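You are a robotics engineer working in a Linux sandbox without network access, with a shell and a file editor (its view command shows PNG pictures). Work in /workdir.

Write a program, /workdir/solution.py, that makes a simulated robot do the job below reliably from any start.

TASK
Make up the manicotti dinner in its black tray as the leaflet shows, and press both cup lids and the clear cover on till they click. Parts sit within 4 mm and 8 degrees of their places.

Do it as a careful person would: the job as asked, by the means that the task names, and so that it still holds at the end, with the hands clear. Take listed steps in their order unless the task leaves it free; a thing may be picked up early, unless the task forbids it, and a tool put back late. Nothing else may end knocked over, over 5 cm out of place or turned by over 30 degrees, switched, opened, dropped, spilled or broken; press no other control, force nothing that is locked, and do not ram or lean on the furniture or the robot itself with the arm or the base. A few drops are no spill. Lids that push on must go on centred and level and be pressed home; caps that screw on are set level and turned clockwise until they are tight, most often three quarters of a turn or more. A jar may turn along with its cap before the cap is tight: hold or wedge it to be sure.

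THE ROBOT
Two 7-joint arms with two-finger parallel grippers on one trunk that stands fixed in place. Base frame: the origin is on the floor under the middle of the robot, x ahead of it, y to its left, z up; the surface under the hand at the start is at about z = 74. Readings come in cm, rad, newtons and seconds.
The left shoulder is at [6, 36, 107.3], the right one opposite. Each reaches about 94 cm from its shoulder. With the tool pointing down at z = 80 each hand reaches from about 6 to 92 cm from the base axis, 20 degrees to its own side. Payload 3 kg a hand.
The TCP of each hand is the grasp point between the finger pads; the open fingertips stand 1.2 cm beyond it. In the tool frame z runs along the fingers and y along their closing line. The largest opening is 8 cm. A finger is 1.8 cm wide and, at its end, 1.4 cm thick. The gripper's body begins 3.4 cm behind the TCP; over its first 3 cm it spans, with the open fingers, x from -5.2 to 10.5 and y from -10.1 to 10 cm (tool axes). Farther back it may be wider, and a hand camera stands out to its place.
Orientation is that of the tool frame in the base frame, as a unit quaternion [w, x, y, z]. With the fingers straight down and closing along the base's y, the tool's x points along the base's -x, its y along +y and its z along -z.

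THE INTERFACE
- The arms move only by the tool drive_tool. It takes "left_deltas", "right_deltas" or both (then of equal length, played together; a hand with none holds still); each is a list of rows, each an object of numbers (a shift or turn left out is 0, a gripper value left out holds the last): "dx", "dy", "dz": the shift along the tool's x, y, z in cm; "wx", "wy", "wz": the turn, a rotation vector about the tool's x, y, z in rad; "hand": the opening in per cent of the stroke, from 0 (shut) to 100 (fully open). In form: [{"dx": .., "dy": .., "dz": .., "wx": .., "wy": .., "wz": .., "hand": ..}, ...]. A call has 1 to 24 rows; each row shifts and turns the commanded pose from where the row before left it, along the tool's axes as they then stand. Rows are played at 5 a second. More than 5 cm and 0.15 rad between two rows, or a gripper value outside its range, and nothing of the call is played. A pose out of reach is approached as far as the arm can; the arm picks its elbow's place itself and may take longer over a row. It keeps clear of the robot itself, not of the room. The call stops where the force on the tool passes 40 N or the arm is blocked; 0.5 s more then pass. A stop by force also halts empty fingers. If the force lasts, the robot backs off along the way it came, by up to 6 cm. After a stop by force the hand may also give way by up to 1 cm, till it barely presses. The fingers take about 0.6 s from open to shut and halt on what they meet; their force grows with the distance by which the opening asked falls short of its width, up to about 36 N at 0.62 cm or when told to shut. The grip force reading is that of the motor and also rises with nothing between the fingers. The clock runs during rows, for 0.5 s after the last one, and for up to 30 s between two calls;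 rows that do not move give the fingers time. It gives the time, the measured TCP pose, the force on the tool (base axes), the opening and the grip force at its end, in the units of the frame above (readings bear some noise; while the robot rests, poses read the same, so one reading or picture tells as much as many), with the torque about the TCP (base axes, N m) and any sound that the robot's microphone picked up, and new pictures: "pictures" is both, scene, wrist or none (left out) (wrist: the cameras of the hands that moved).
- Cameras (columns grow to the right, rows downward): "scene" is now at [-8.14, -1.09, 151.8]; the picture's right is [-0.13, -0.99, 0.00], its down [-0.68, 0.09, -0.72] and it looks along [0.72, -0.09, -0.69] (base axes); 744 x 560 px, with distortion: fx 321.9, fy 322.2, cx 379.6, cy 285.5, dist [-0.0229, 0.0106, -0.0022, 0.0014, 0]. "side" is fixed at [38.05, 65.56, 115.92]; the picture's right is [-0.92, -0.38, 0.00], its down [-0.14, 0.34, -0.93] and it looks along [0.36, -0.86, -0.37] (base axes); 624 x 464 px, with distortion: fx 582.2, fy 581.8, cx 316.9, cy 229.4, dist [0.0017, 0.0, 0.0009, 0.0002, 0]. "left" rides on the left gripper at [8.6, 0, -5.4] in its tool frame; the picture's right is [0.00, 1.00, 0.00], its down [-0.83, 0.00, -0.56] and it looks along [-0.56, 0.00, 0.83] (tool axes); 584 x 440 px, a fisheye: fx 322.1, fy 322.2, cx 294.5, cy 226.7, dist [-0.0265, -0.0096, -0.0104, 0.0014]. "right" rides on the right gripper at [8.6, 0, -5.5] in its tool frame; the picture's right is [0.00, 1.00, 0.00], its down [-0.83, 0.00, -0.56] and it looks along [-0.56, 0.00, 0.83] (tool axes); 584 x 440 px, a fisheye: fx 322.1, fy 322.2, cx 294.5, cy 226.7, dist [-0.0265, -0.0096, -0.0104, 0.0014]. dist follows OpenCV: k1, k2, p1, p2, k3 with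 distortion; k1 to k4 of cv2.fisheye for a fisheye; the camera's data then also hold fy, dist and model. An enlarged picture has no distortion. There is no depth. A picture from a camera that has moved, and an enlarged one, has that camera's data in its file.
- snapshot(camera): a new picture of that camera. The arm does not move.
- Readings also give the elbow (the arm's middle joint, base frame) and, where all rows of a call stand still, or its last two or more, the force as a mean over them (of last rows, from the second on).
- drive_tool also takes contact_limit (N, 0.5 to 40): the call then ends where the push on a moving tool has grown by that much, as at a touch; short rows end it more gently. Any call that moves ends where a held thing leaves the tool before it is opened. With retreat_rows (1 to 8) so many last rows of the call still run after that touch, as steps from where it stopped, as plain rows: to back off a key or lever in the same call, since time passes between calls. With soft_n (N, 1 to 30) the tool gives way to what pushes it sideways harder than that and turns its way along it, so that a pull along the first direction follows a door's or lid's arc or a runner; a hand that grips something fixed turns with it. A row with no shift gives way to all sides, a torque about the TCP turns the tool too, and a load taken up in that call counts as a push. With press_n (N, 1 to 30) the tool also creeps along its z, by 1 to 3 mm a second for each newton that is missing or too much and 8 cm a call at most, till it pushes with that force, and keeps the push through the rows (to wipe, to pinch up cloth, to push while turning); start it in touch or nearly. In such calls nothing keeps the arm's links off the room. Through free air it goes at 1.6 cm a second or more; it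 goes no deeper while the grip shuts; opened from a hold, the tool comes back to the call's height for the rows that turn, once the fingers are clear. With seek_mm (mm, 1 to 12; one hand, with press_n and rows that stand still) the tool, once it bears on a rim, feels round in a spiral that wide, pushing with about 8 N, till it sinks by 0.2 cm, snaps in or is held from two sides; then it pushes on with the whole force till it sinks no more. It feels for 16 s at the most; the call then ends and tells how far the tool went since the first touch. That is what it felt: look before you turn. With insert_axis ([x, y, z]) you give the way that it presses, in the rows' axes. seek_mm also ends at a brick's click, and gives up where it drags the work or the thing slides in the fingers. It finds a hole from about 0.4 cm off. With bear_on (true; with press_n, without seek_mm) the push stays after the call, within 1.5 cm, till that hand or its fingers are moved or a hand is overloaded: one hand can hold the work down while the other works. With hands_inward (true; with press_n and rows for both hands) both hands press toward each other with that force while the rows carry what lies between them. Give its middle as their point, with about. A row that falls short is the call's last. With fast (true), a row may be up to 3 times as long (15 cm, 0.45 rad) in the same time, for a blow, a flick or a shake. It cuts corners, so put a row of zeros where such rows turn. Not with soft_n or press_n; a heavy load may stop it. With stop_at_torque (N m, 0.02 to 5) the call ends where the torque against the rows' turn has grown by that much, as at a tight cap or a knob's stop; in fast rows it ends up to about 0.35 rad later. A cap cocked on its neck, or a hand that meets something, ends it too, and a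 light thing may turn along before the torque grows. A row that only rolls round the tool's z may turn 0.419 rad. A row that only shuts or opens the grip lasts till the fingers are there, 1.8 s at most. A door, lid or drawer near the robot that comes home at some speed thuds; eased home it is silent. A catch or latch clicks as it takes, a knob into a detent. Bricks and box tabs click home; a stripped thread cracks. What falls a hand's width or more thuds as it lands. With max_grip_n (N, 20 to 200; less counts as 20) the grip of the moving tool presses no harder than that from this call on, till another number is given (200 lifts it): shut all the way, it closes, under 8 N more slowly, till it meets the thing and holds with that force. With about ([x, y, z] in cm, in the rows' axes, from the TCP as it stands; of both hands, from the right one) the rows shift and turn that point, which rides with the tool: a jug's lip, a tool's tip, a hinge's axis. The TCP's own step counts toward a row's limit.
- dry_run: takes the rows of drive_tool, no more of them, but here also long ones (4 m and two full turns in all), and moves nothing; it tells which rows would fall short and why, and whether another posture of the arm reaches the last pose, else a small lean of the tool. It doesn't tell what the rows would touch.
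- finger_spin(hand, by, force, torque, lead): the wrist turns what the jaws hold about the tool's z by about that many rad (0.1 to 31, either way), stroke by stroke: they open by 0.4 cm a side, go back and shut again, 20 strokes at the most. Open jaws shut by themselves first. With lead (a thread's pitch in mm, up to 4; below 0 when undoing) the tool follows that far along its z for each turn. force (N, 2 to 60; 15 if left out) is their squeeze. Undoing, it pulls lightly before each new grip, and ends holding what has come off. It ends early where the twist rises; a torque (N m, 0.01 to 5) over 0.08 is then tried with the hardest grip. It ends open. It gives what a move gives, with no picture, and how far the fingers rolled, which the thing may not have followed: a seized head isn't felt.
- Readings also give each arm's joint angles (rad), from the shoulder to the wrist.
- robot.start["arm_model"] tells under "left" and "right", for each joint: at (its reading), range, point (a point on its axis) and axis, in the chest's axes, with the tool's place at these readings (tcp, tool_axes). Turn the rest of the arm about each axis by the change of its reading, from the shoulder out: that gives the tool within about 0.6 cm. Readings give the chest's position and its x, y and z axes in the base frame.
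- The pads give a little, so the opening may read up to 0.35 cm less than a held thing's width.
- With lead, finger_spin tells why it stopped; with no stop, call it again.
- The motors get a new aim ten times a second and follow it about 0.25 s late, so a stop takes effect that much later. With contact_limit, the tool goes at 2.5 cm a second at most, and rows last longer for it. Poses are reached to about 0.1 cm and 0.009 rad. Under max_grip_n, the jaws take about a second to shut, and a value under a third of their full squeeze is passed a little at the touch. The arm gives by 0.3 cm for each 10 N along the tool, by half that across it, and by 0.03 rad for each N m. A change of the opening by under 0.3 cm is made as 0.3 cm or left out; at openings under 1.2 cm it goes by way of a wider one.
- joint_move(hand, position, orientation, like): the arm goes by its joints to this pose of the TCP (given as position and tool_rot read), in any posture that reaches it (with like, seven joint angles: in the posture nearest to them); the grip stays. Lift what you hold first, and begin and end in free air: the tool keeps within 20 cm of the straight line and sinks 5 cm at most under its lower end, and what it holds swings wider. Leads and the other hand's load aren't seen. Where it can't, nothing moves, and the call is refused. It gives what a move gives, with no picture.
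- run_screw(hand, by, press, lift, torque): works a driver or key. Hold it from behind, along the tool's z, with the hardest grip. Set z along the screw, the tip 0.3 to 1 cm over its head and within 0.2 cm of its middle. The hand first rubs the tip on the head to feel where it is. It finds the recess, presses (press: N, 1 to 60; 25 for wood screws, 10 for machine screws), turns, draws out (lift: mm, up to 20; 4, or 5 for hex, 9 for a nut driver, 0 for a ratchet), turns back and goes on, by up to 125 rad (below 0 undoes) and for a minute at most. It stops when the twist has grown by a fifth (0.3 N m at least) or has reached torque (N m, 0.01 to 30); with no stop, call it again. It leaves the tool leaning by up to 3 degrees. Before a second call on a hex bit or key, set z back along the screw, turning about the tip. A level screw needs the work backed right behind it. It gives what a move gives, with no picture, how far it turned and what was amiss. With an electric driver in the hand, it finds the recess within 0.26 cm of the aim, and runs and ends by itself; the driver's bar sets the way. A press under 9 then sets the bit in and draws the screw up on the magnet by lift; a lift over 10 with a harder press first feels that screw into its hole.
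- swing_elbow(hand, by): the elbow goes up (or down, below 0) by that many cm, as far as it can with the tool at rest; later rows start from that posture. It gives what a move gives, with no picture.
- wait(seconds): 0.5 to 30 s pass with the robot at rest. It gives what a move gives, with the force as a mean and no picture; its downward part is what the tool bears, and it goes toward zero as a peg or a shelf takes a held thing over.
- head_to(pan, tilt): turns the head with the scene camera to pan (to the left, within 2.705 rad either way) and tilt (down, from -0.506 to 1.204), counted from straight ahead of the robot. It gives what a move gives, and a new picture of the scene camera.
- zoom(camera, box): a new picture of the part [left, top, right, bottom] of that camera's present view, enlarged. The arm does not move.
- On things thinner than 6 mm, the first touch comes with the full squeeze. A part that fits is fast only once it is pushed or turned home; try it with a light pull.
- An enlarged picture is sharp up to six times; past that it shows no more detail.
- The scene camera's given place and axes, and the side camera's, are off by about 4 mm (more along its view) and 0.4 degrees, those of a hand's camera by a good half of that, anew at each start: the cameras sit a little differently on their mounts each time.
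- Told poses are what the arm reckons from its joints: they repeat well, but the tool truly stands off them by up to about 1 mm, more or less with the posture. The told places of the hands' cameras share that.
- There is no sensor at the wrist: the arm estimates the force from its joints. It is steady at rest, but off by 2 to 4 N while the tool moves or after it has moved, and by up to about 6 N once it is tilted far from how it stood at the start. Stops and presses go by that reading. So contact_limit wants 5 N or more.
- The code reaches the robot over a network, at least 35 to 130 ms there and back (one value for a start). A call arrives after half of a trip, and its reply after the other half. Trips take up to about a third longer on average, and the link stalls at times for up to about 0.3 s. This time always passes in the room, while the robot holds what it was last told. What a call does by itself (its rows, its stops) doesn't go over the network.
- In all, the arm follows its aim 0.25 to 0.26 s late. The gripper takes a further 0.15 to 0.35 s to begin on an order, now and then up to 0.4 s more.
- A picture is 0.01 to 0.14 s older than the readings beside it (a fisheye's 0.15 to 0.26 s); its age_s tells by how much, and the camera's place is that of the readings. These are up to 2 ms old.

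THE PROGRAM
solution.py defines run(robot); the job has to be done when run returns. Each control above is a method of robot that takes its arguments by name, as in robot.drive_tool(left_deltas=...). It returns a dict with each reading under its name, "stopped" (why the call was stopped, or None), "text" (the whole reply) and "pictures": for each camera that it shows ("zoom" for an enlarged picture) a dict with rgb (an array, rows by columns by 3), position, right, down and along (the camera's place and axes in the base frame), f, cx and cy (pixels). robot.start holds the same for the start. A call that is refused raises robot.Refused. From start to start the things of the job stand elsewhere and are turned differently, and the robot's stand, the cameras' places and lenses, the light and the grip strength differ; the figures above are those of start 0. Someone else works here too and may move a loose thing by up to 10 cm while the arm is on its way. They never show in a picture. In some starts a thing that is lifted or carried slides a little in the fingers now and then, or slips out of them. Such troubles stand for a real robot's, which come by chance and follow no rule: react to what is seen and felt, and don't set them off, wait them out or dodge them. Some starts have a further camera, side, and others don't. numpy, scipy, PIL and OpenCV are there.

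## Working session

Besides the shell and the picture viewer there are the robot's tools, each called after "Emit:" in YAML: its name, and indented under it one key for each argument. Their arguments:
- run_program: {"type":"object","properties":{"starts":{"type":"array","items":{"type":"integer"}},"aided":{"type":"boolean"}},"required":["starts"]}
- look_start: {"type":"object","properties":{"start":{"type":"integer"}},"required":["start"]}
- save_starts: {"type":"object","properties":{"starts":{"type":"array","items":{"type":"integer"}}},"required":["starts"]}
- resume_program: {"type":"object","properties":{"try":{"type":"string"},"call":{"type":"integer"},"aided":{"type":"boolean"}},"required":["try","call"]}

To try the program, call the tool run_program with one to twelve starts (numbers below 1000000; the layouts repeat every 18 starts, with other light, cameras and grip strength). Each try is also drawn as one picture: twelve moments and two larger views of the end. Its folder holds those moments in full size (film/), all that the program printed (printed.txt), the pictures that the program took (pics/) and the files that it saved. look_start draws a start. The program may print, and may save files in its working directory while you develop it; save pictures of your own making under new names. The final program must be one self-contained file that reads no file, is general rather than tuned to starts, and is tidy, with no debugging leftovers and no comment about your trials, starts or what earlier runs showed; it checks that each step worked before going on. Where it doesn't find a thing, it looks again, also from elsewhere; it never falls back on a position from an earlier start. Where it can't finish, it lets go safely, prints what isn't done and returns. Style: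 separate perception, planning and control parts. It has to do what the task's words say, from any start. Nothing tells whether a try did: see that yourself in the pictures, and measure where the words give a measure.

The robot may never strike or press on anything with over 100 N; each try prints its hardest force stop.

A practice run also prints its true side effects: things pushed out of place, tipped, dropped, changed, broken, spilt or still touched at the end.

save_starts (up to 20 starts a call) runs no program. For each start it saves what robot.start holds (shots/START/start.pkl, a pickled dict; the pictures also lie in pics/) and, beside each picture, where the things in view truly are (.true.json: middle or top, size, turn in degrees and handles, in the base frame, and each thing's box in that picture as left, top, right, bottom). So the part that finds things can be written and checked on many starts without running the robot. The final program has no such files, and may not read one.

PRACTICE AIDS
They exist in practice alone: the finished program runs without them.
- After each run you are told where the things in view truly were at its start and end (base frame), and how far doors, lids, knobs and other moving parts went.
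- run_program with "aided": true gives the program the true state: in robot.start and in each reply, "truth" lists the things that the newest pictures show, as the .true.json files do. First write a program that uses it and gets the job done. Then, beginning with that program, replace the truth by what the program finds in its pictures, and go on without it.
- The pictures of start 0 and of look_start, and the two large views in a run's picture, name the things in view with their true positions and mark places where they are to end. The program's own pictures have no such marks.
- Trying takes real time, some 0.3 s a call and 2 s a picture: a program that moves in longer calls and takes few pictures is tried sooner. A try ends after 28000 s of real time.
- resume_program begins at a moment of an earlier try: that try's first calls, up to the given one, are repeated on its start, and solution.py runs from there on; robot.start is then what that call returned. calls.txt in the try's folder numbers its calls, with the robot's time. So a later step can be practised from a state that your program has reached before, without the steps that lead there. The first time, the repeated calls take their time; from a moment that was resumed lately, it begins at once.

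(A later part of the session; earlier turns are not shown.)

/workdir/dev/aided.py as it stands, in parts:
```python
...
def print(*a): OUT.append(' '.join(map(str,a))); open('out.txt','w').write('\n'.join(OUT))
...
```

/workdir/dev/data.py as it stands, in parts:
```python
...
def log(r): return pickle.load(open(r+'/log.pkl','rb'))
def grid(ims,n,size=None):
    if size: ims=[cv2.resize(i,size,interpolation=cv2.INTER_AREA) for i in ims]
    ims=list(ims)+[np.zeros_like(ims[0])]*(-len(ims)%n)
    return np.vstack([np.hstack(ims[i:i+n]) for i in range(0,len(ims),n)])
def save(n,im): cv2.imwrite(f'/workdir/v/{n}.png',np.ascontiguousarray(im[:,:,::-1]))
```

View /workdir/v/a.png

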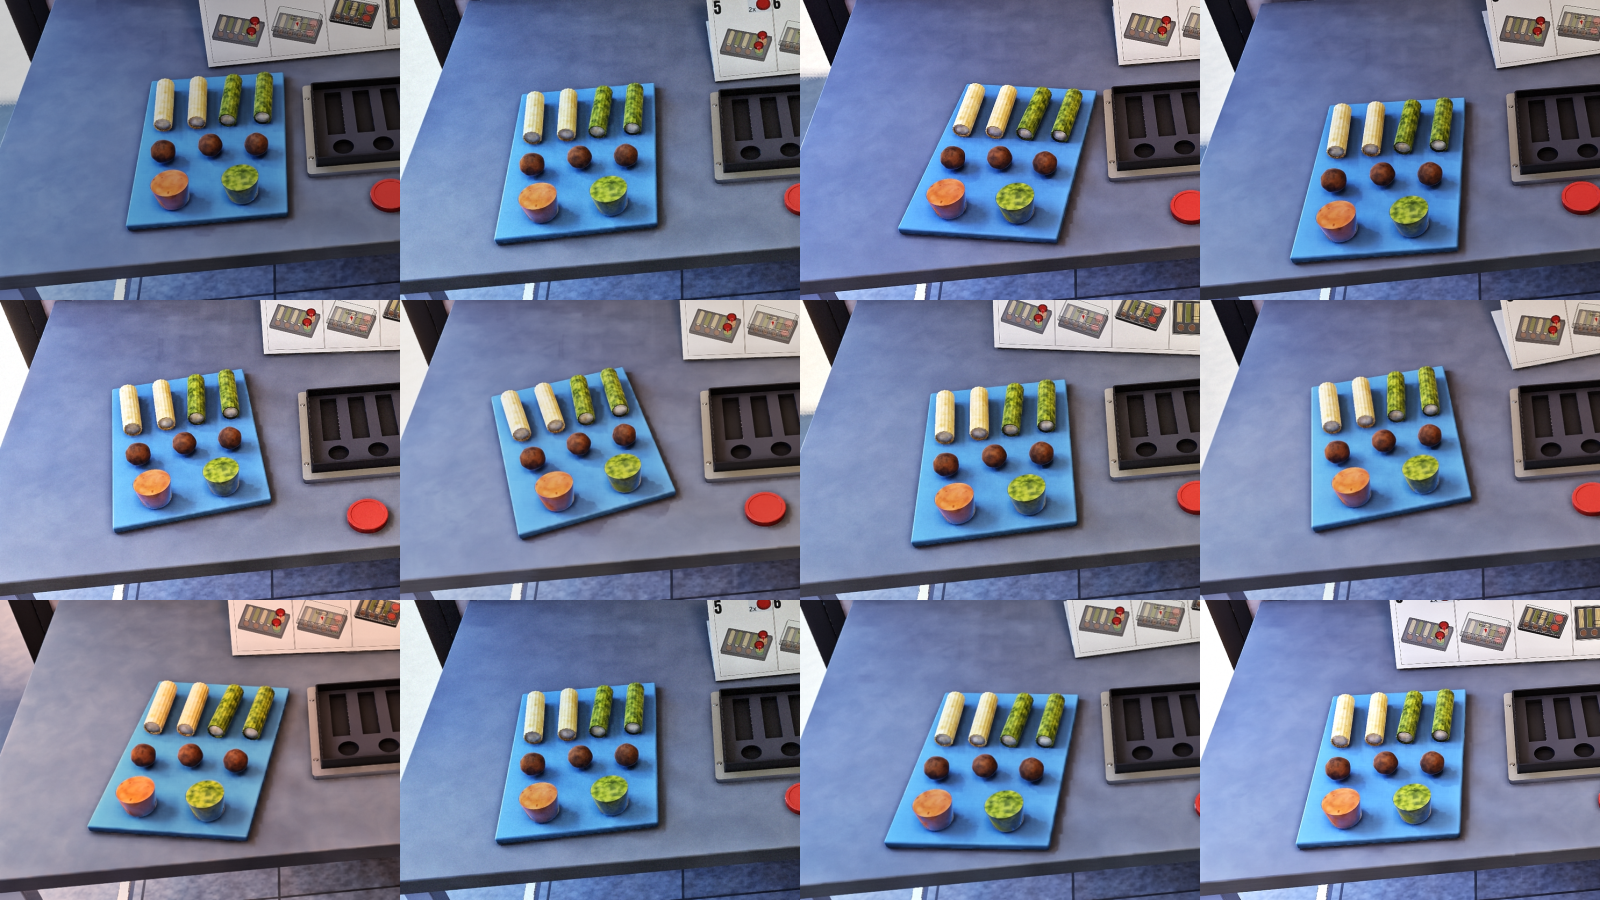

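```bash
cd /workdir && ls && ls dev runs && cat dev/base.py dev/cam0.py dev/data.py
```

```text
dev
pics
runs
shots
solution.py
start0
v
dev:
aided.py
base.py
cam0.py
colours.pkl
colours.py
data.py
traycal.py

runs:
002_start0
003_start0
004_start0
005_start0
006_start1
006_start2
006_start3
006_start4
006_start5
006_start6
007_start10
007_start11
007_start12
007_start13
007_start2
007_start7
007_start8
007_start9
import numpy as np, cv2, pickle, json
from scipy.spatial.transform import Rotation as Rot
DOWN=np.array([[-1.,0,0],[0,1,0],[0,0,-1]])
def R_of(q): return Rot.from_quat([q[1],q[2],q[3],q[0]]).as_matrix()
def down(yaw=0,pitch=0):
    return Rot.from_euler('z',yaw,degrees=True).as_matrix()@Rot.from_euler('y',pitch,degrees=True).as_matrix()@DOWN
class B:
    def __init__(s,robot): s.r=robot; s.st=robot.start; s.n=0
    def pose(s,h): return np.array(s.st[h+'_position']),R_of(s.st[h+'_tool_rot'])
    def rows(s,h,p,R,step=4.0,hand=None,start=None):
        p0,R0=start or s.pose(h); p=np.array(p,float)
        if R is None: R=R0
        rv=Rot.from_matrix(R0.T@R).as_rotvec()
        n=max(1,int(np.ceil(max(np.linalg.norm(p-p0)/step,np.linalg.norm(rv)/0.13))))
        out=[]
        for i in range(n):
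            Ri=R0@Rot.from_rotvec(rv*i/n).as_matrix()
            d=Ri.T@(p-p0)/n
            r=dict(dx=d[0],dy=d[1],dz=d[2],wx=rv[0]/n,wy=rv[1]/n,wz=rv[2]/n)
            if hand is not None: r['hand']=hand
            out.append({k:float(v) for k,v in r.items()})
        return out
    def go(s,h,p,R=None,step=4.0,hand=None,**kw):
        rows=s.rows(h,p,R,step,hand)
        for i in range(0,len(rows),24):
            s.st=s.r.drive_tool(**{h+'_deltas':rows[i:i+24]},**kw)
        print('go',h,np.round(p,2),'->',s.st[h+'_position'],s.st[h+'_tool_rot'],s.st[h+'_wrist_force'],s.st[h+'_grip_width'],s.st['stopped'])
        return s.st
    def keep(s,name,rep):
        pickle.dump(rep,open(name+'.pkl','wb'))
        for c,p in rep['pictures'].items():
            cv2.imwrite(f'{name}_{c}.png',p['rgb'][:,:,::-1])
def short(st,h): return (st[h+'_position'],st[h+'_tool_rot'],st[h+'_wrist_force'],st[h+'_grip_width'],st[h+'_grasp_force'],st['stopped'],{k:v for k,v in st.items() if 'sound' in k})
def grip(b,h,w,n=4,**kw):
    b.st=b.r.drive_tool(**{h+'_deltas':[{'hand':w/8*100}]+[{}]*(n-1)},**kw); print('grip',w,*short(b.st,h)); return b.st
def snap(b,h,name,names=None):
    r=b.r.snapshot(camera=h); r['state']={k:v for k,v in b.st.items() if k!='pictures'}; b.keep(name,r)
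    for t in r.get('truth',[]):
        if names and names in t['name']: print('    ',name,t['name'],t['centre'],t['yaw'],t['tilt'],t['foot_top_z'])
    return r
class C(B):
    def __init__(s,robot):
        B.__init__(s,robot); s.cmd={h:B.pose(s,h) for h in ('left','right')}
    def go(s,h,p,R=None,step=4.0,hand=None,quiet=True,**kw):
        p0,R0=s.cmd[h]; p=np.array(p,float); R=R0 if R is None else R
        rows=s.rows(h,p,R,step,hand,start=s.cmd[h])
        for i in range(0,len(rows),24):
            s.st=s.r.drive_tool(**{h+'_deltas':rows[i:i+24]},**kw)
            if s.st['stopped']: break
        m,Rm=s.pose(h)
        if s.st['stopped']:
            d=p-p0; s.cmd[h]=(p0+d*((m-p0)@d)/(d@d),R)
        else: s.cmd[h]=(p,R)
        extra=[l for l in s.st['text'].split('\n') if not any(l.startswith(k) for k in ('time_s','left_','right_','left joints','right joints','chest','head','stopped in row'))]
        if not quiet or s.st['stopped'] or extra: print('go',h,np.round(p,2),'->',np.round(m-p,2),s.st[h+'_wrist_force'],s.st[h+'_grip_width'],(s.st['stopped'] or '')[:60],extra)
        return s.st
def T(st,name,near):
    return min((t for t in st['truth'] if name in t['name']),key=lambda t:np.hypot(t['centre'][0]-near[0],t['centre'][1]-near[1]))
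def show(b,h,tag,name):
    r=snap(b,h,tag)
    try: t=T(r,name,b.pose(h)[0]); print('    ',tag,t['name'],t['centre'],t['yaw'],t['tilt'],t['foot_top_z'])
    except ValueError: pass
def say(b,h,tag):
    extra=[l for l in b.st['text'].split('\n') if not any(l.startswith(k) for k in ('time_s','left_','right_','left joints','right joints','chest','head'))]
    print(tag,*short(b.st,h)[:5],extra)
import numpy as np, cv2, pickle
def project(p,P):
    P=np.asarray(P,float); R=np.array([p['right'],p['down'],p['along']]); c=(P-p['position'])@R.T
    x,y=c[...,0]/c[...,2],c[...,1]/c[...,2]
    m=p.get('model'); 
    if m=='fisheye':
        r=np.hypot(c[...,0],c[...,1]); t=np.arctan2(r,c[...,2]); k=p['dist']
        td=t*(1+k[0]*t**2+k[1]*t**4+k[2]*t**6+k[3]*t**8); x=c[...,0]/r*td; y=c[...,1]/r*td
    elif m=='radial':
        k1,k2,p1,p2,k3=p['dist']; r2=x*x+y*y; s=1+k1*r2+k2*r2**2+k3*r2**3
        x,y=x*s+2*p1*x*y+p2*(r2+2*x*x), y*s+p1*(r2+2*y*y)+2*p2*x*y
    return np.stack([p['f']*x+p['cx'],p.get('fy',p['f'])*y+p['cy']],-1)
def ortho(p,z,x0,x1,y0,y1,s=30):
    X,Y=np.meshgrid(np.arange(x1,x0,-1/s),np.arange(y1,y0,-1/s),indexing='ij')
    uv=project(p,np.stack([X,Y,np.full_like(X,z)],-1)).astype(np.float32)
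    return cv2.remap(p['rgb'],uv[...,0],uv[...,1],cv2.INTER_CUBIC)
def load(f):
    return list(pickle.load(open(f,'rb'))['pictures'].values())[0]
import pickle,glob,numpy as np,cv2
RUNS=sorted(glob.glob('/workdir/runs/00[67]_start*'))
def log(r): return pickle.load(open(r+'/log.pkl','rb'))
def grid(ims,n,size=None):
    if size: ims=[cv2.resize(i,size,interpolation=cv2.INTER_AREA) for i in ims]
    ims=list(ims)+[np.zeros_like(ims[0])]*(-len(ims)%n)
    return np.vstack([np.hstack(ims[i:i+n]) for i in range(0,len(ims),n)])
def save(n,im): cv2.imwrite(f'/workdir/v/{n}.png',np.ascontiguousarray(im[:,:,::-1]))
```

```bash
cd /workdir && cat dev/aided.py; cat dev/traycal.py
```

```text
import numpy as np, cv2, pickle, json
from scipy.spatial.transform import Rotation as Rot
DOWN=np.array([[-1.,0,0],[0,1,0],[0,0,-1]])
def R_of(q): return Rot.from_quat([q[1],q[2],q[3],q[0]]).as_matrix()
def down(yaw=0,pitch=0):
    return Rot.from_euler('z',yaw,degrees=True).as_matrix()@Rot.from_euler('y',pitch,degrees=True).as_matrix()@DOWN
class B:
    def __init__(s,robot): s.r=robot; s.st=robot.start; s.n=0
    def pose(s,h): return np.array(s.st[h+'_position']),R_of(s.st[h+'_tool_rot'])
    def rows(s,h,p,R,step=4.0,hand=None,start=None):
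        p0,R0=start or s.pose(h); p=np.array(p,float)
        if R is None: R=R0
        rv=Rot.from_matrix(R0.T@R).as_rotvec()
        n=max(1,int(np.ceil(max(np.linalg.norm(p-p0)/step,np.linalg.norm(rv)/0.13))))
        out=[]
        for i in range(n):
            Ri=R0@Rot.from_rotvec(rv*i/n).as_matrix()
            d=Ri.T@(p-p0)/n
            r=dict(dx=d[0],dy=d[1],dz=d[2],wx=rv[0]/n,wy=rv[1]/n,wz=rv[2]/n)
            if hand is not None: r['hand']=hand
            out.append({k:float(v) for k,v in r.items()})
        return out
    def go(s,h,p,R=None,step=4.0,hand=None,**kw):
        rows=s.rows(h,p,R,step,hand)
        for i in range(0,len(rows),24):
            s.st=s.r.drive_tool(**{h+'_deltas':rows[i:i+24]},**kw)
        print('go',h,np.round(p,2),'->',s.st[h+'_position'],s.st[h+'_tool_rot'],s.st[h+'_wrist_force'],s.st[h+'_grip_width'],s.st['stopped'])
        return s.st
    def keep(s,name,rep):
        pickle.dump(rep,open(name+'.pkl','wb'))
        for c,p in rep['pictures'].items():
            cv2.imwrite(f'{name}_{c}.png',p['rgb'][:,:,::-1])
def short(st,h): return (st[h+'_position'],st[h+'_tool_rot'],st[h+'_wrist_force'],st[h+'_grip_width'],st[h+'_grasp_force'],st['stopped'],{k:v for k,v in st.items() if 'sound' in k})
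def grip(b,h,w,n=4,**kw):
    b.st=b.r.drive_tool(**{h+'_deltas':[{'hand':w/8*100}]+[{}]*(n-1)},**kw); print('grip',w,*short(b.st,h)); return b.st
def snap(b,h,name,names=None):
    r=b.r.snapshot(camera=h); r['state']={k:v for k,v in b.st.items() if k!='pictures'}; b.keep(name,r)
    for t in r.get('truth',[]):
        if names and names in t['name']: print('    ',name,t['name'],t['centre'],t['yaw'],t['tilt'],t['foot_top_z'])
    return r
class C(B):
    def __init__(s,robot):
        B.__init__(s,robot); s.cmd={h:B.pose(s,h) for h in ('left','right')}
    def go(s,h,p,R=None,step=4.0,hand=None,quiet=True,**kw):
        p0,R0=s.cmd[h]; p=np.array(p,float); R=R0 if R is None else R
        rows=s.rows(h,p,R,step,hand,start=s.cmd[h])
        for i in range(0,len(rows),24):
            s.st=s.r.drive_tool(**{h+'_deltas':rows[i:i+24]},**kw)
            if s.st['stopped']: break
        m,Rm=s.pose(h)
        if s.st['stopped']:
            d=p-p0; s.cmd[h]=(p0+d*((m-p0)@d)/(d@d),R)
        else: s.cmd[h]=(p,R)
        extra=[l for l in s.st['text'].split('\n') if not any(l.startswith(k) for k in ('time_s','left_','right_','left joints','right joints','chest','head','stopped in row'))]
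        extra=[e for e in extra if 'stops so far' not in e]
        if not quiet or (s.st['stopped'] and abs((m-p)[2])>0.62) or extra: print('go',h,np.round(p,2),'->',np.round(m-p,2),s.st[h+'_wrist_force'],s.st[h+'_grip_width'],(s.st['stopped'] or '')[:60],extra)
        return s.st
def T(st,name,near):
    return min((t for t in st['truth'] if name in t['name']),key=lambda t:np.hypot(t['centre'][0]-near[0],t['centre'][1]-near[1]))
def show(b,h,tag,name):
    r=snap(b,h,tag)
    try: t=T(r,name,b.pose(h)[0]); print('    ',tag,t['name'],t['centre'],t['yaw'],t['tilt'],t['foot_top_z'])
    except ValueError: pass
def say(b,h,tag):
    extra=[l for l in b.st['text'].split('\n') if not any(l.startswith(k) for k in ('time_s','left_','right_','left joints','right joints','chest','head'))]
    print(tag,*short(b.st,h)[:5],extra)
UP=np.array([0,0,1.])
SH={'left':np.array([6,36,107.3]),'right':np.array([6,-36,107.3])}
def slack(h,p,R):
    v=p-20.7*R[:,2]-SH[h]; a=v@R[:,2]; r=np.linalg.norm(v-a*R[:,2]); return 71.94-np.hypot(a,r-8.8)
class D(C):
    def go(s,h,p,R=None,**kw):
        st=C.go(s,h,p,R,**kw)
        if not st['stopped']:
            m,Rm=s.pose(h); c,Rc=s.cmd[h]
            k=1 if np.linalg.norm(m-c)>0.3 else 0.3
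            s.cmd[h]=(c+k*(m-c),Rc)
        return st
import builtins
OUT=[]
def print(*a): OUT.append(' '.join(map(str,a))); open('out.txt','w').write('\n'.join(OUT))
def run(robot):
    b=D(robot); world={}; log=[]
    PARK={'left':[60,58,98],'right':[60,-64,100]}
    def keep(tag,r,h=None,**extra):
        p=list(r['pictures'].values())[0]
        log.append(dict(tag=tag,hand=h,pic=p,truth=r.get('truth'),state={k:v for k,v in b.st.items() if k not in('pictures','truth')},**extra))
        return r
    def survey(tag):
        for h in PARK:
            if np.linalg.norm(b.cmd[h][0]-PARK[h])>1:
                b.go(h,[*b.cmd[h][0][:2],max(90,b.cmd[h][0][2])]); b.go(h,PARK[h],down(),step=4.5,hand=100)
        return keep(tag,robot.snapshot(camera='scene'))
    def use(h):
        o='left' if h=='right' else 'right'
        if np.linalg.norm(b.cmd[o][0]-PARK[o])>1:
            b.go(o,[*b.cmd[o][0][:2],max(88,b.cmd[o][0][2])]); b.go(o,PARK[o],down(),step=4.5,hand=100)
    def upd(r):
        for name in {t['name'] for t in r['truth']}:
            seen=[t for t in r['truth'] if t['name']==name]; old=world.setdefault(name,[])
            if len(seen)>=len(old): world[name]=seen
            else:
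                for t in seen:
                    j=min(range(len(old)),key=lambda j:np.linalg.norm(np.subtract(old[j]['centre'],t['centre']))); old[j]=t
    def look(h,tag,name,near,**extra):
        r=keep(tag,robot.snapshot(camera=h),h,name=name,**extra); upd(r)
        return min(world[name],key=lambda t:np.linalg.norm(np.subtract(t['centre'],near)))
    b.st=robot.head_to(pan=-0.12,tilt=0.76)
    r=survey('survey'); upd(r); p=r['pictures']['scene']
    for k,y in enumerate((17,-14,-45)):
        c=(np.array([75,y,75])-p['position']); u=p['f']*(c@p['right'])/(c@p['along'])+p['cx']; v=p['f']*(c@p['down'])/(c@p['along'])+p['cy']; w=p['f']*0.27
        keep('survey_zoom',robot.zoom(camera='scene',box=[int(u-w),int(v-.75*w),int(u+w),int(v+.75*w)]))
    for h,views in (('left',[([72,0,88],0,0),([70,-2,86],-50,-15),([66,4,90],-30,15)]),('right',[([74,-14,88],0,0),([76,-10,86],-70,-15),([72,-20,88],40,15)])):
        use(h)
        for q,yaw,pitch in views: b.go(h,q,down(yaw,pitch)); keep('cal',robot.snapshot(camera=h),h)
    SPEC={'manicotti':(2.7,0.75,1.1),'meatball':(3.7,0.25,1.8),'cup':(5.2,1.8,1.6),'lid':(5.8,0.85,1.6),'cover':(1.8,2.6,2.5)}
    def spec(name): return SPEC[name.split()[-1]]
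    def plan(t,goal,hands):
        c=np.array(t['centre']); w,dz,_=spec(t['name']); best=None; long='manicotti' in t['name']; cov='cover' in t['name']
        for h in hands:
            for s in ((0,1.6,3.2,3.6) if long else (0,2) if cov else (0,)):
                for pitch in (0,4,8,12,15):
                    y0=(t['yaw']+180)%180-90 if long else t['yaw'] if cov else 0; y1=-90 if cov else 0
                    def pose(c,y): return c+dz*UP-s*np.array([np.cos(np.radians(y)),np.sin(np.radians(y)),0]),down(y,-pitch)
                    A,Bp=pose(c,y0),pose(np.array(goal),y1); m=min(slack(h,*A),slack(h,*Bp))
                    cost=pitch*0.3+s*0.5+10*max(0,1.5-m)
                    if m>0.3 and (best is None or cost<best[0]): best=(cost,h,A,Bp,m,s,pitch)
        return best
    def move(name,near,goal,relay,press=False):
        for attempt in range(6):
            t=min(world[name],key=lambda t:np.linalg.norm(np.subtract(t['centre'],near))); dst=goal
            if np.linalg.norm(np.subtract(t['centre'],goal))<0.35 and attempt: return
            pl=plan(t,goal,('right','left'))
            if pl is None or pl[0]>8:
                p2=plan(t,relay,('left',)) if relay is not None else None
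                if p2: pl=p2; dst=relay
            if pl is None: print('NO PLAN',t); return
            h=pl[1]; use(h); w,dz,gap=spec(name); near=t['centre']
            p,R=pl[2]; b.go(h,[*b.cmd[h][0][:2],max(85,b.cmd[h][0][2])])
            b.go(h,p+[-2,4,8],R,hand=100); t1=look(h,'look1',name,near)
            b.go(h,p+4*UP,R); t=look(h,'look2',name,near)
            if np.linalg.norm(np.subtract(t['centre'],near))>0.4: print('!!! MOVED',name,near,t1['centre'],t['centre'],t['yaw'],b.st['time_s']); near=t['centre']; continue
            pl=plan(t,dst,(h,)); p,R=pl[2]; print(name,h,t['centre'],'tilt',t['tilt'],'s %.1f pitch %d'%pl[5:],b.st['time_s'])
            gap=0.55 if 'manicotti' in name and t['centre'][1]<0 else gap; b.go(h,p+3*UP,R,hand=(w+gap)/8*100); b.go(h,p+2*UP,R); b.go(h,p,R,step=0.5,contact_limit=5)
            b.st=robot.drive_tool(**{h+'_deltas':[{'hand':0},{},{}]},max_grip_n=200 if 'cup' not in name else 25)
            t=look(h,'gripped',name,near); rel=lambda t:np.round(b.pose(h)[1].T@(t['centre']-b.pose(h)[0]),2); r0=rel(t); near=t['centre']
            w0=b.st[h+'_grip_width']
            if abs(w0-w)>0.5: print('!!! MISSED',name,w0,t['centre']); grip(b,h,w+gap); continue
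            q,Q=pl[3]; z=max(p[2],q[2])+(3.6 if 'lid' not in name else 1.6); ok=True
            for k,(a,A,step) in enumerate((([*p[:2],z],R,1.2),([*q[:2],z],Q,2.5),(q+1.5*UP,Q,1))):
                b.go(h,a,A,step=step)
                if b.st['stopped'] or abs(b.st[h+'_grip_width']-w0)>0.5:
                    print('!!! LOST',name,'leg',k,b.st[h+'_position'],b.st[h+'_grip_width'],b.st['stopped']); b.st=robot.wait(seconds=2)
                    t=look(h,'lost',name,b.pose(h)[0]); print('   lies',t); near=t['centre']; ok=False; break
            if not ok:
                b.go(h,b.pose(h)[0]+5*UP,hand=100); look(h,'lost2',name,near); upd(survey('lost_scene')); continue
            t=look(h,'held',name,b.pose(h)[0]); r1=rel(t)
            if np.linalg.norm(r1-r0)>0.2 or t['tilt']>2: print('!!! SLID',name,r0,r1,t['yaw'],t['tilt'],w0,b.st[h+'_grip_width'])
            q=np.array(dst)-Q@r1
            b.go(h,q+1.3*UP,Q); b.go(h,q-0.25*UP,Q,step=0.25,contact_limit=5)
            if press:
                for f in (15,22,30):
                    b.st=robot.drive_tool(**{h+'_deltas':[{}]*8},press_n=f)
                    if 'snap' in b.st['text']: print('   snap at',f); break
                else: print('!!! NO SNAP')
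            b.st=robot.drive_tool(**{h+'_deltas':[{'hand':(w+0.45)/8*100},{}]})
            b.go(h,q+3*UP,Q,step=1); b.go(h,q+5*UP,Q,hand=100); t=look(h,'placed',name,dst); near=t['centre']
            e=np.subtract(t['centre'],dst); print('    off',np.round(e,2),t['yaw'],t['tilt'],'!!!' if np.linalg.norm(e)>0.35 else '')
    slot=lambda i:[80.2,-3.75-4.6*i,75.75]; ball=lambda i:[72.2,-4.55-6.1*i,76.12]
    def pick(name,k=0): return sorted((t['centre'] for t in world[name] if not(abs(t['centre'][1]+14)<13 and abs(t['centre'][0]-77.6)<8.5)),key=lambda c:c[1])[0]
    for i,n in ((3,'spinach'),(1,'spinach'),(2,'cheese'),(0,'cheese')):
        n=f'frozen {n} manicotti'; move(n,pick(n),slot(i),slot(0))
    for i in (2,1,0): move('frozen meatball',pick('frozen meatball'),ball(i),ball(0))
    spot=[*pick('pesto portion cup')]; spot=[spot[0]-1,spot[1]-1,77.0]
    move('pesto portion cup',pick('pesto portion cup'),[73.5,-23.45,76.2],None)
    move('marinara portion cup',pick('marinara portion cup'),[81.7,-23.45,76.2],spot)
    for x in (81.7,73.5): move('portion cup lid',pick('portion cup lid'),[x,-23.45,77.95],None,True)
    upd(survey('before_cover'))
    move('dome cover',world['dome cover'][0]['centre'],[77.6,-14,78.65],None,True)
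    survey('end')
    pickle.dump(log,open('log.pkl','wb'))
import sys; sys.path.insert(0,'dev')
from cam0 import *
from base import R_of, Rot
from scipy.optimize import least_squares
from scipy.ndimage import map_coordinates, gaussian_filter
d='runs/003_start0/'
reps=[pickle.load(open(d+f'cal{i}.pkl','rb')) for i in range(7)]
pics=[r['pictures']['right'] for r in reps]
logs=[gaussian_filter(np.log(p['rgb'].astype(float).mean(2)+6),0.7) for p in pics]
def corrected(p,c):
    R=np.array([p['right'],p['down'],p['along']]); q=dict(p)
    q['position']=p['position']+c[:3]@R
    q['right'],q['down'],q['along']=Rot.from_rotvec(c[3:6]).as_matrix()@R
    return q
names='deck su sp sv sw sl bu bp bv br cu cv0 cv1 cr'.split()
g0=np.array([1.4,-10.3,4.6,2.45,2.74,10.2,-9.55,6.1,-5.55,1.58,9.45,4.0,-4.2,2.27])
def model(g):
    deck,su,sp,sv,sw,sl,bu,bp,bv,br,cu,cv0,cv1,cr=g
    P=[];N=[]
    for i in range(4):
        for s in(-1,1):
            for t in np.linspace(-.45,.45,14): P.append([su+sp*i+s*sw/2,sv+t*sl]);N.append([s,0])
            for t in np.linspace(-.35,.35,5): P.append([su+sp*i+t*sw,sv+s*sl/2]);N.append([0,s])
    for c,r in [((bu+bp*i,bv),br) for i in range(3)]+[((cu,cv0),cr),((cu,cv1),cr)]:
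        for a in np.linspace(0,2*np.pi,24,endpoint=False): n=np.array([np.cos(a),np.sin(a)]);P.append(c+r*n);N.append(n)
    P=np.array(P);N=np.array(N,float)
    W=lambda A,o:np.stack([A[:,1]+77.6*o,-A[:,0]-14*o,np.full(len(A),(74+deck)*o)],1)
    return W(P,1),W(N,0)
x=np.r_[g0,np.zeros(6),np.zeros(21)]
for w in (8,5,3,2):
    P,N=model(x[:14]); obs=[]
    for k,(p,L) in enumerate(zip(pics,logs)):
        q=corrected(p,x[14:20]); Pk=P+x[20+3*k:23+3*k]; uv=project(q,Pk); T=np.cross(N,[0,0,1]); t=project(q,Pk+0.01*T)-uv; t/=np.linalg.norm(t,axis=1)[:,None]
        n=np.stack([t[:,1],-t[:,0]],1); n*=np.sign(((project(q,Pk+0.01*N)-uv)*n).sum(1))[:,None]
        o=np.arange(-w-1,w+1.01,0.25)
        S=uv[:,None,None]+o[None,:,None,None]*n[:,None,None]+np.arange(-2,3)[None,None,:,None]*t[:,None,None]
        pr=map_coordinates(L,[S[...,1],S[...,0]],order=3,mode='nearest').mean(2); gr=(pr[:,8:]-pr[:,:-8]); oo=o[4:-4]
        j=gr.argmax(1); ok=(gr.max(1)>0.1)&(uv[:,0]>10)&(uv[:,0]<574)&(uv[:,1]>8)&(uv[:,1]<310)&(j>0)&(j<len(oo)-1)
        obs.append((ok,uv+oo[j][:,None]*n,n))
    def res(x):
        P,_=model(x[:14])
        return np.concatenate([((project(corrected(p,x[14:20]),P[ok]+x[20+3*k:23+3*k])-m[ok])*n[ok]).sum(1) for k,(p,(ok,m,n)) in enumerate(zip(pics,obs))]+[x[20:]/0.01])
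    s=least_squares(res,x,loss='soft_l1',f_scale=0.3,x_scale='jac'); x=s.x
    print(w,len(s.fun),np.median(abs(s.fun)))
print(dict(zip(names,np.round(x[:14],3).tolist()))); print(np.round(x[14:17],3),np.round(np.degrees(x[17:20]),3)); print(np.round(x[20:].reshape(-1,3),3))
```

```bash
cd /workdir && cat > /tmp/a.py <<'E'
import sys; sys.path.insert(0,'dev')
from data import *
L=log('/workdir/runs/007_start9')
print([ (i,e['tag'],e['hand'],e.get('name')) for i,e in enumerate(L)][:30])
print(L[0]['truth'])
save('a',grid([e['pic']['rgb'] for e in L[:4]],2,(744,560)))
save('b',grid([e['pic']['rgb'] for e in L[4:16]],4,(438,330)))
E
python /tmp/a.py; nproc; free -g
```

```text
[(0, 'survey', None, None), (1, 'survey_zoom', None, None), (2, 'survey_zoom', None, None), (3, 'survey_zoom', None, None), (4, 'cal', 'left', None), (5, 'cal', 'left', None), (6, 'cal', 'left', None), (7, 'cal', 'right', None), (8, 'cal', 'right', None), (9, 'cal', 'right', None), (10, 'look1', 'left', 'frozen spinach manicotti'), (11, 'look2', 'left', 'frozen spinach manicotti'), (12, 'gripped', 'left', 'frozen spinach manicotti'), (13, 'held', 'left', 'frozen spinach manicotti'), (14, 'placed', 'left', 'frozen spinach manicotti'), (15, 'look1', 'right', 'frozen spinach manicotti'), (16, 'look2', 'right', 'frozen spinach manicotti'), (17, 'gripped', 'right', 'frozen spinach manicotti'), (18, 'held', 'right', 'frozen spinach manicotti'), (19, 'placed', 'right', 'frozen spinach manicotti'), (20, 'look1', 'left', 'frozen spinach manicotti'), (21, 'look2', 'left', 'frozen spinach manicotti'), (22, 'gripped', 'left', 'frozen spinach manicotti'), (23, 'held', 'left', 'frozen spinach manicotti'), (24, 'placed', 'left', 'frozen spinach manicotti'), (25, 'look1', 'right', 'frozen spinach manicotti'), (26,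 'look2', 'right', 'frozen spinach manicotti'), (27, 'gripped', 'right', 'frozen spinach manicotti'), (28, 'held', 'right', 'frozen spinach manicotti'), (29, 'placed', 'right', 'frozen spinach manicotti')]
[{'name': 'frozen cheese manicotti', 'centre': [83.8, 26.0, 76.6], 'size': [2.7, 10.0, 2.7], 'yaw': -86.0, 'tilt': 0, 'foot_top_z': [75.2, 77.9]}, {'name': 'frozen spinach manicotti', 'centre': [84.1, 15.6, 76.6], 'size': [2.7, 10.0, 2.7], 'yaw': -93.0, 'tilt': 0, 'foot_top_z': [75.2, 77.9]}, {'name': 'frozen cheese manicotti', 'centre': [84.0, 20.8, 76.6], 'size': [2.7, 10.0, 2.7], 'yaw': -87.0, 'tilt': 0, 'foot_top_z': [75.2, 77.9]}, {'name': 'frozen spinach manicotti', 'centre': [84.2, 10.4, 76.6], 'size': [2.7, 10.0, 2.7], 'yaw': -91.0, 'tilt': 0, 'foot_top_z': [75.2, 77.9]}, {'name': 'frozen meatball', 'centre': [72.6, 24.7, 76.9], 'size': [3.7, 3.7, 3.4], 'yaw': -89.0, 'tilt': 0, 'foot_top_z': [75.2, 78.6]}, {'name': 'frozen meatball', 'centre': [73.3, 17.9, 76.9], 'size': [3.7, 3.7, 3.4], 'yaw': -39.0, 'tilt': 0, 'foot_top_z': [75.2, 78.6]}, {'name': 'frozen meatball', 'centre': [72.9, 11.1, 76.9], 'size': [3.7, 3.7, 3.4], 'yaw': 11.0, 'tilt': 0, 'foot_top_z': [75.2, 78.6]}, {'name': 'marinara portion cup', 'centre': [64.3, 22.5, 77.0], 'size': [5.2, 5.2, 3.6], 'yaw': -89.0, 'tilt': 0, 'foot_top_z': [75.2, 78.8]}, {'name': 'pesto portion cup', 'centre': [64.6, 12.9, 77.0], 'size': [5.2, 5.2, 3.6], 'yaw': -89.0, 'tilt': 0, 'foot_top_z': [75.2, 78.8]}, {'name': 'portion cup lid', 'centre': [60.9, -10.0, 74.5], 'size': [5.8, 5.8, 1.0], 'yaw': -103.0, 'tilt': 0, 'foot_top_z': [74.0, 75.0]}, {'name': 'portion cup lid', 'centre': [61.5, -26.0, 74.5], 'size': [5.8, 5.8, 1.0], 'yaw': -69.0, 'tilt': 0, 'foot_top_z': [74.0, 75.0]}, {'name': 'dome cover', 'centre': [79.7,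 -48.9, 76.6], 'size': [28.3, 18.8, 5.3], 'yaw': -14.0, 'tilt': 0, 'foot_top_z': [74.0, 79.3]}]
2
               total        used        free      shared  buff/cache   available
Mem:               3           0           3           0           0           3
Swap:              0           0           0
```

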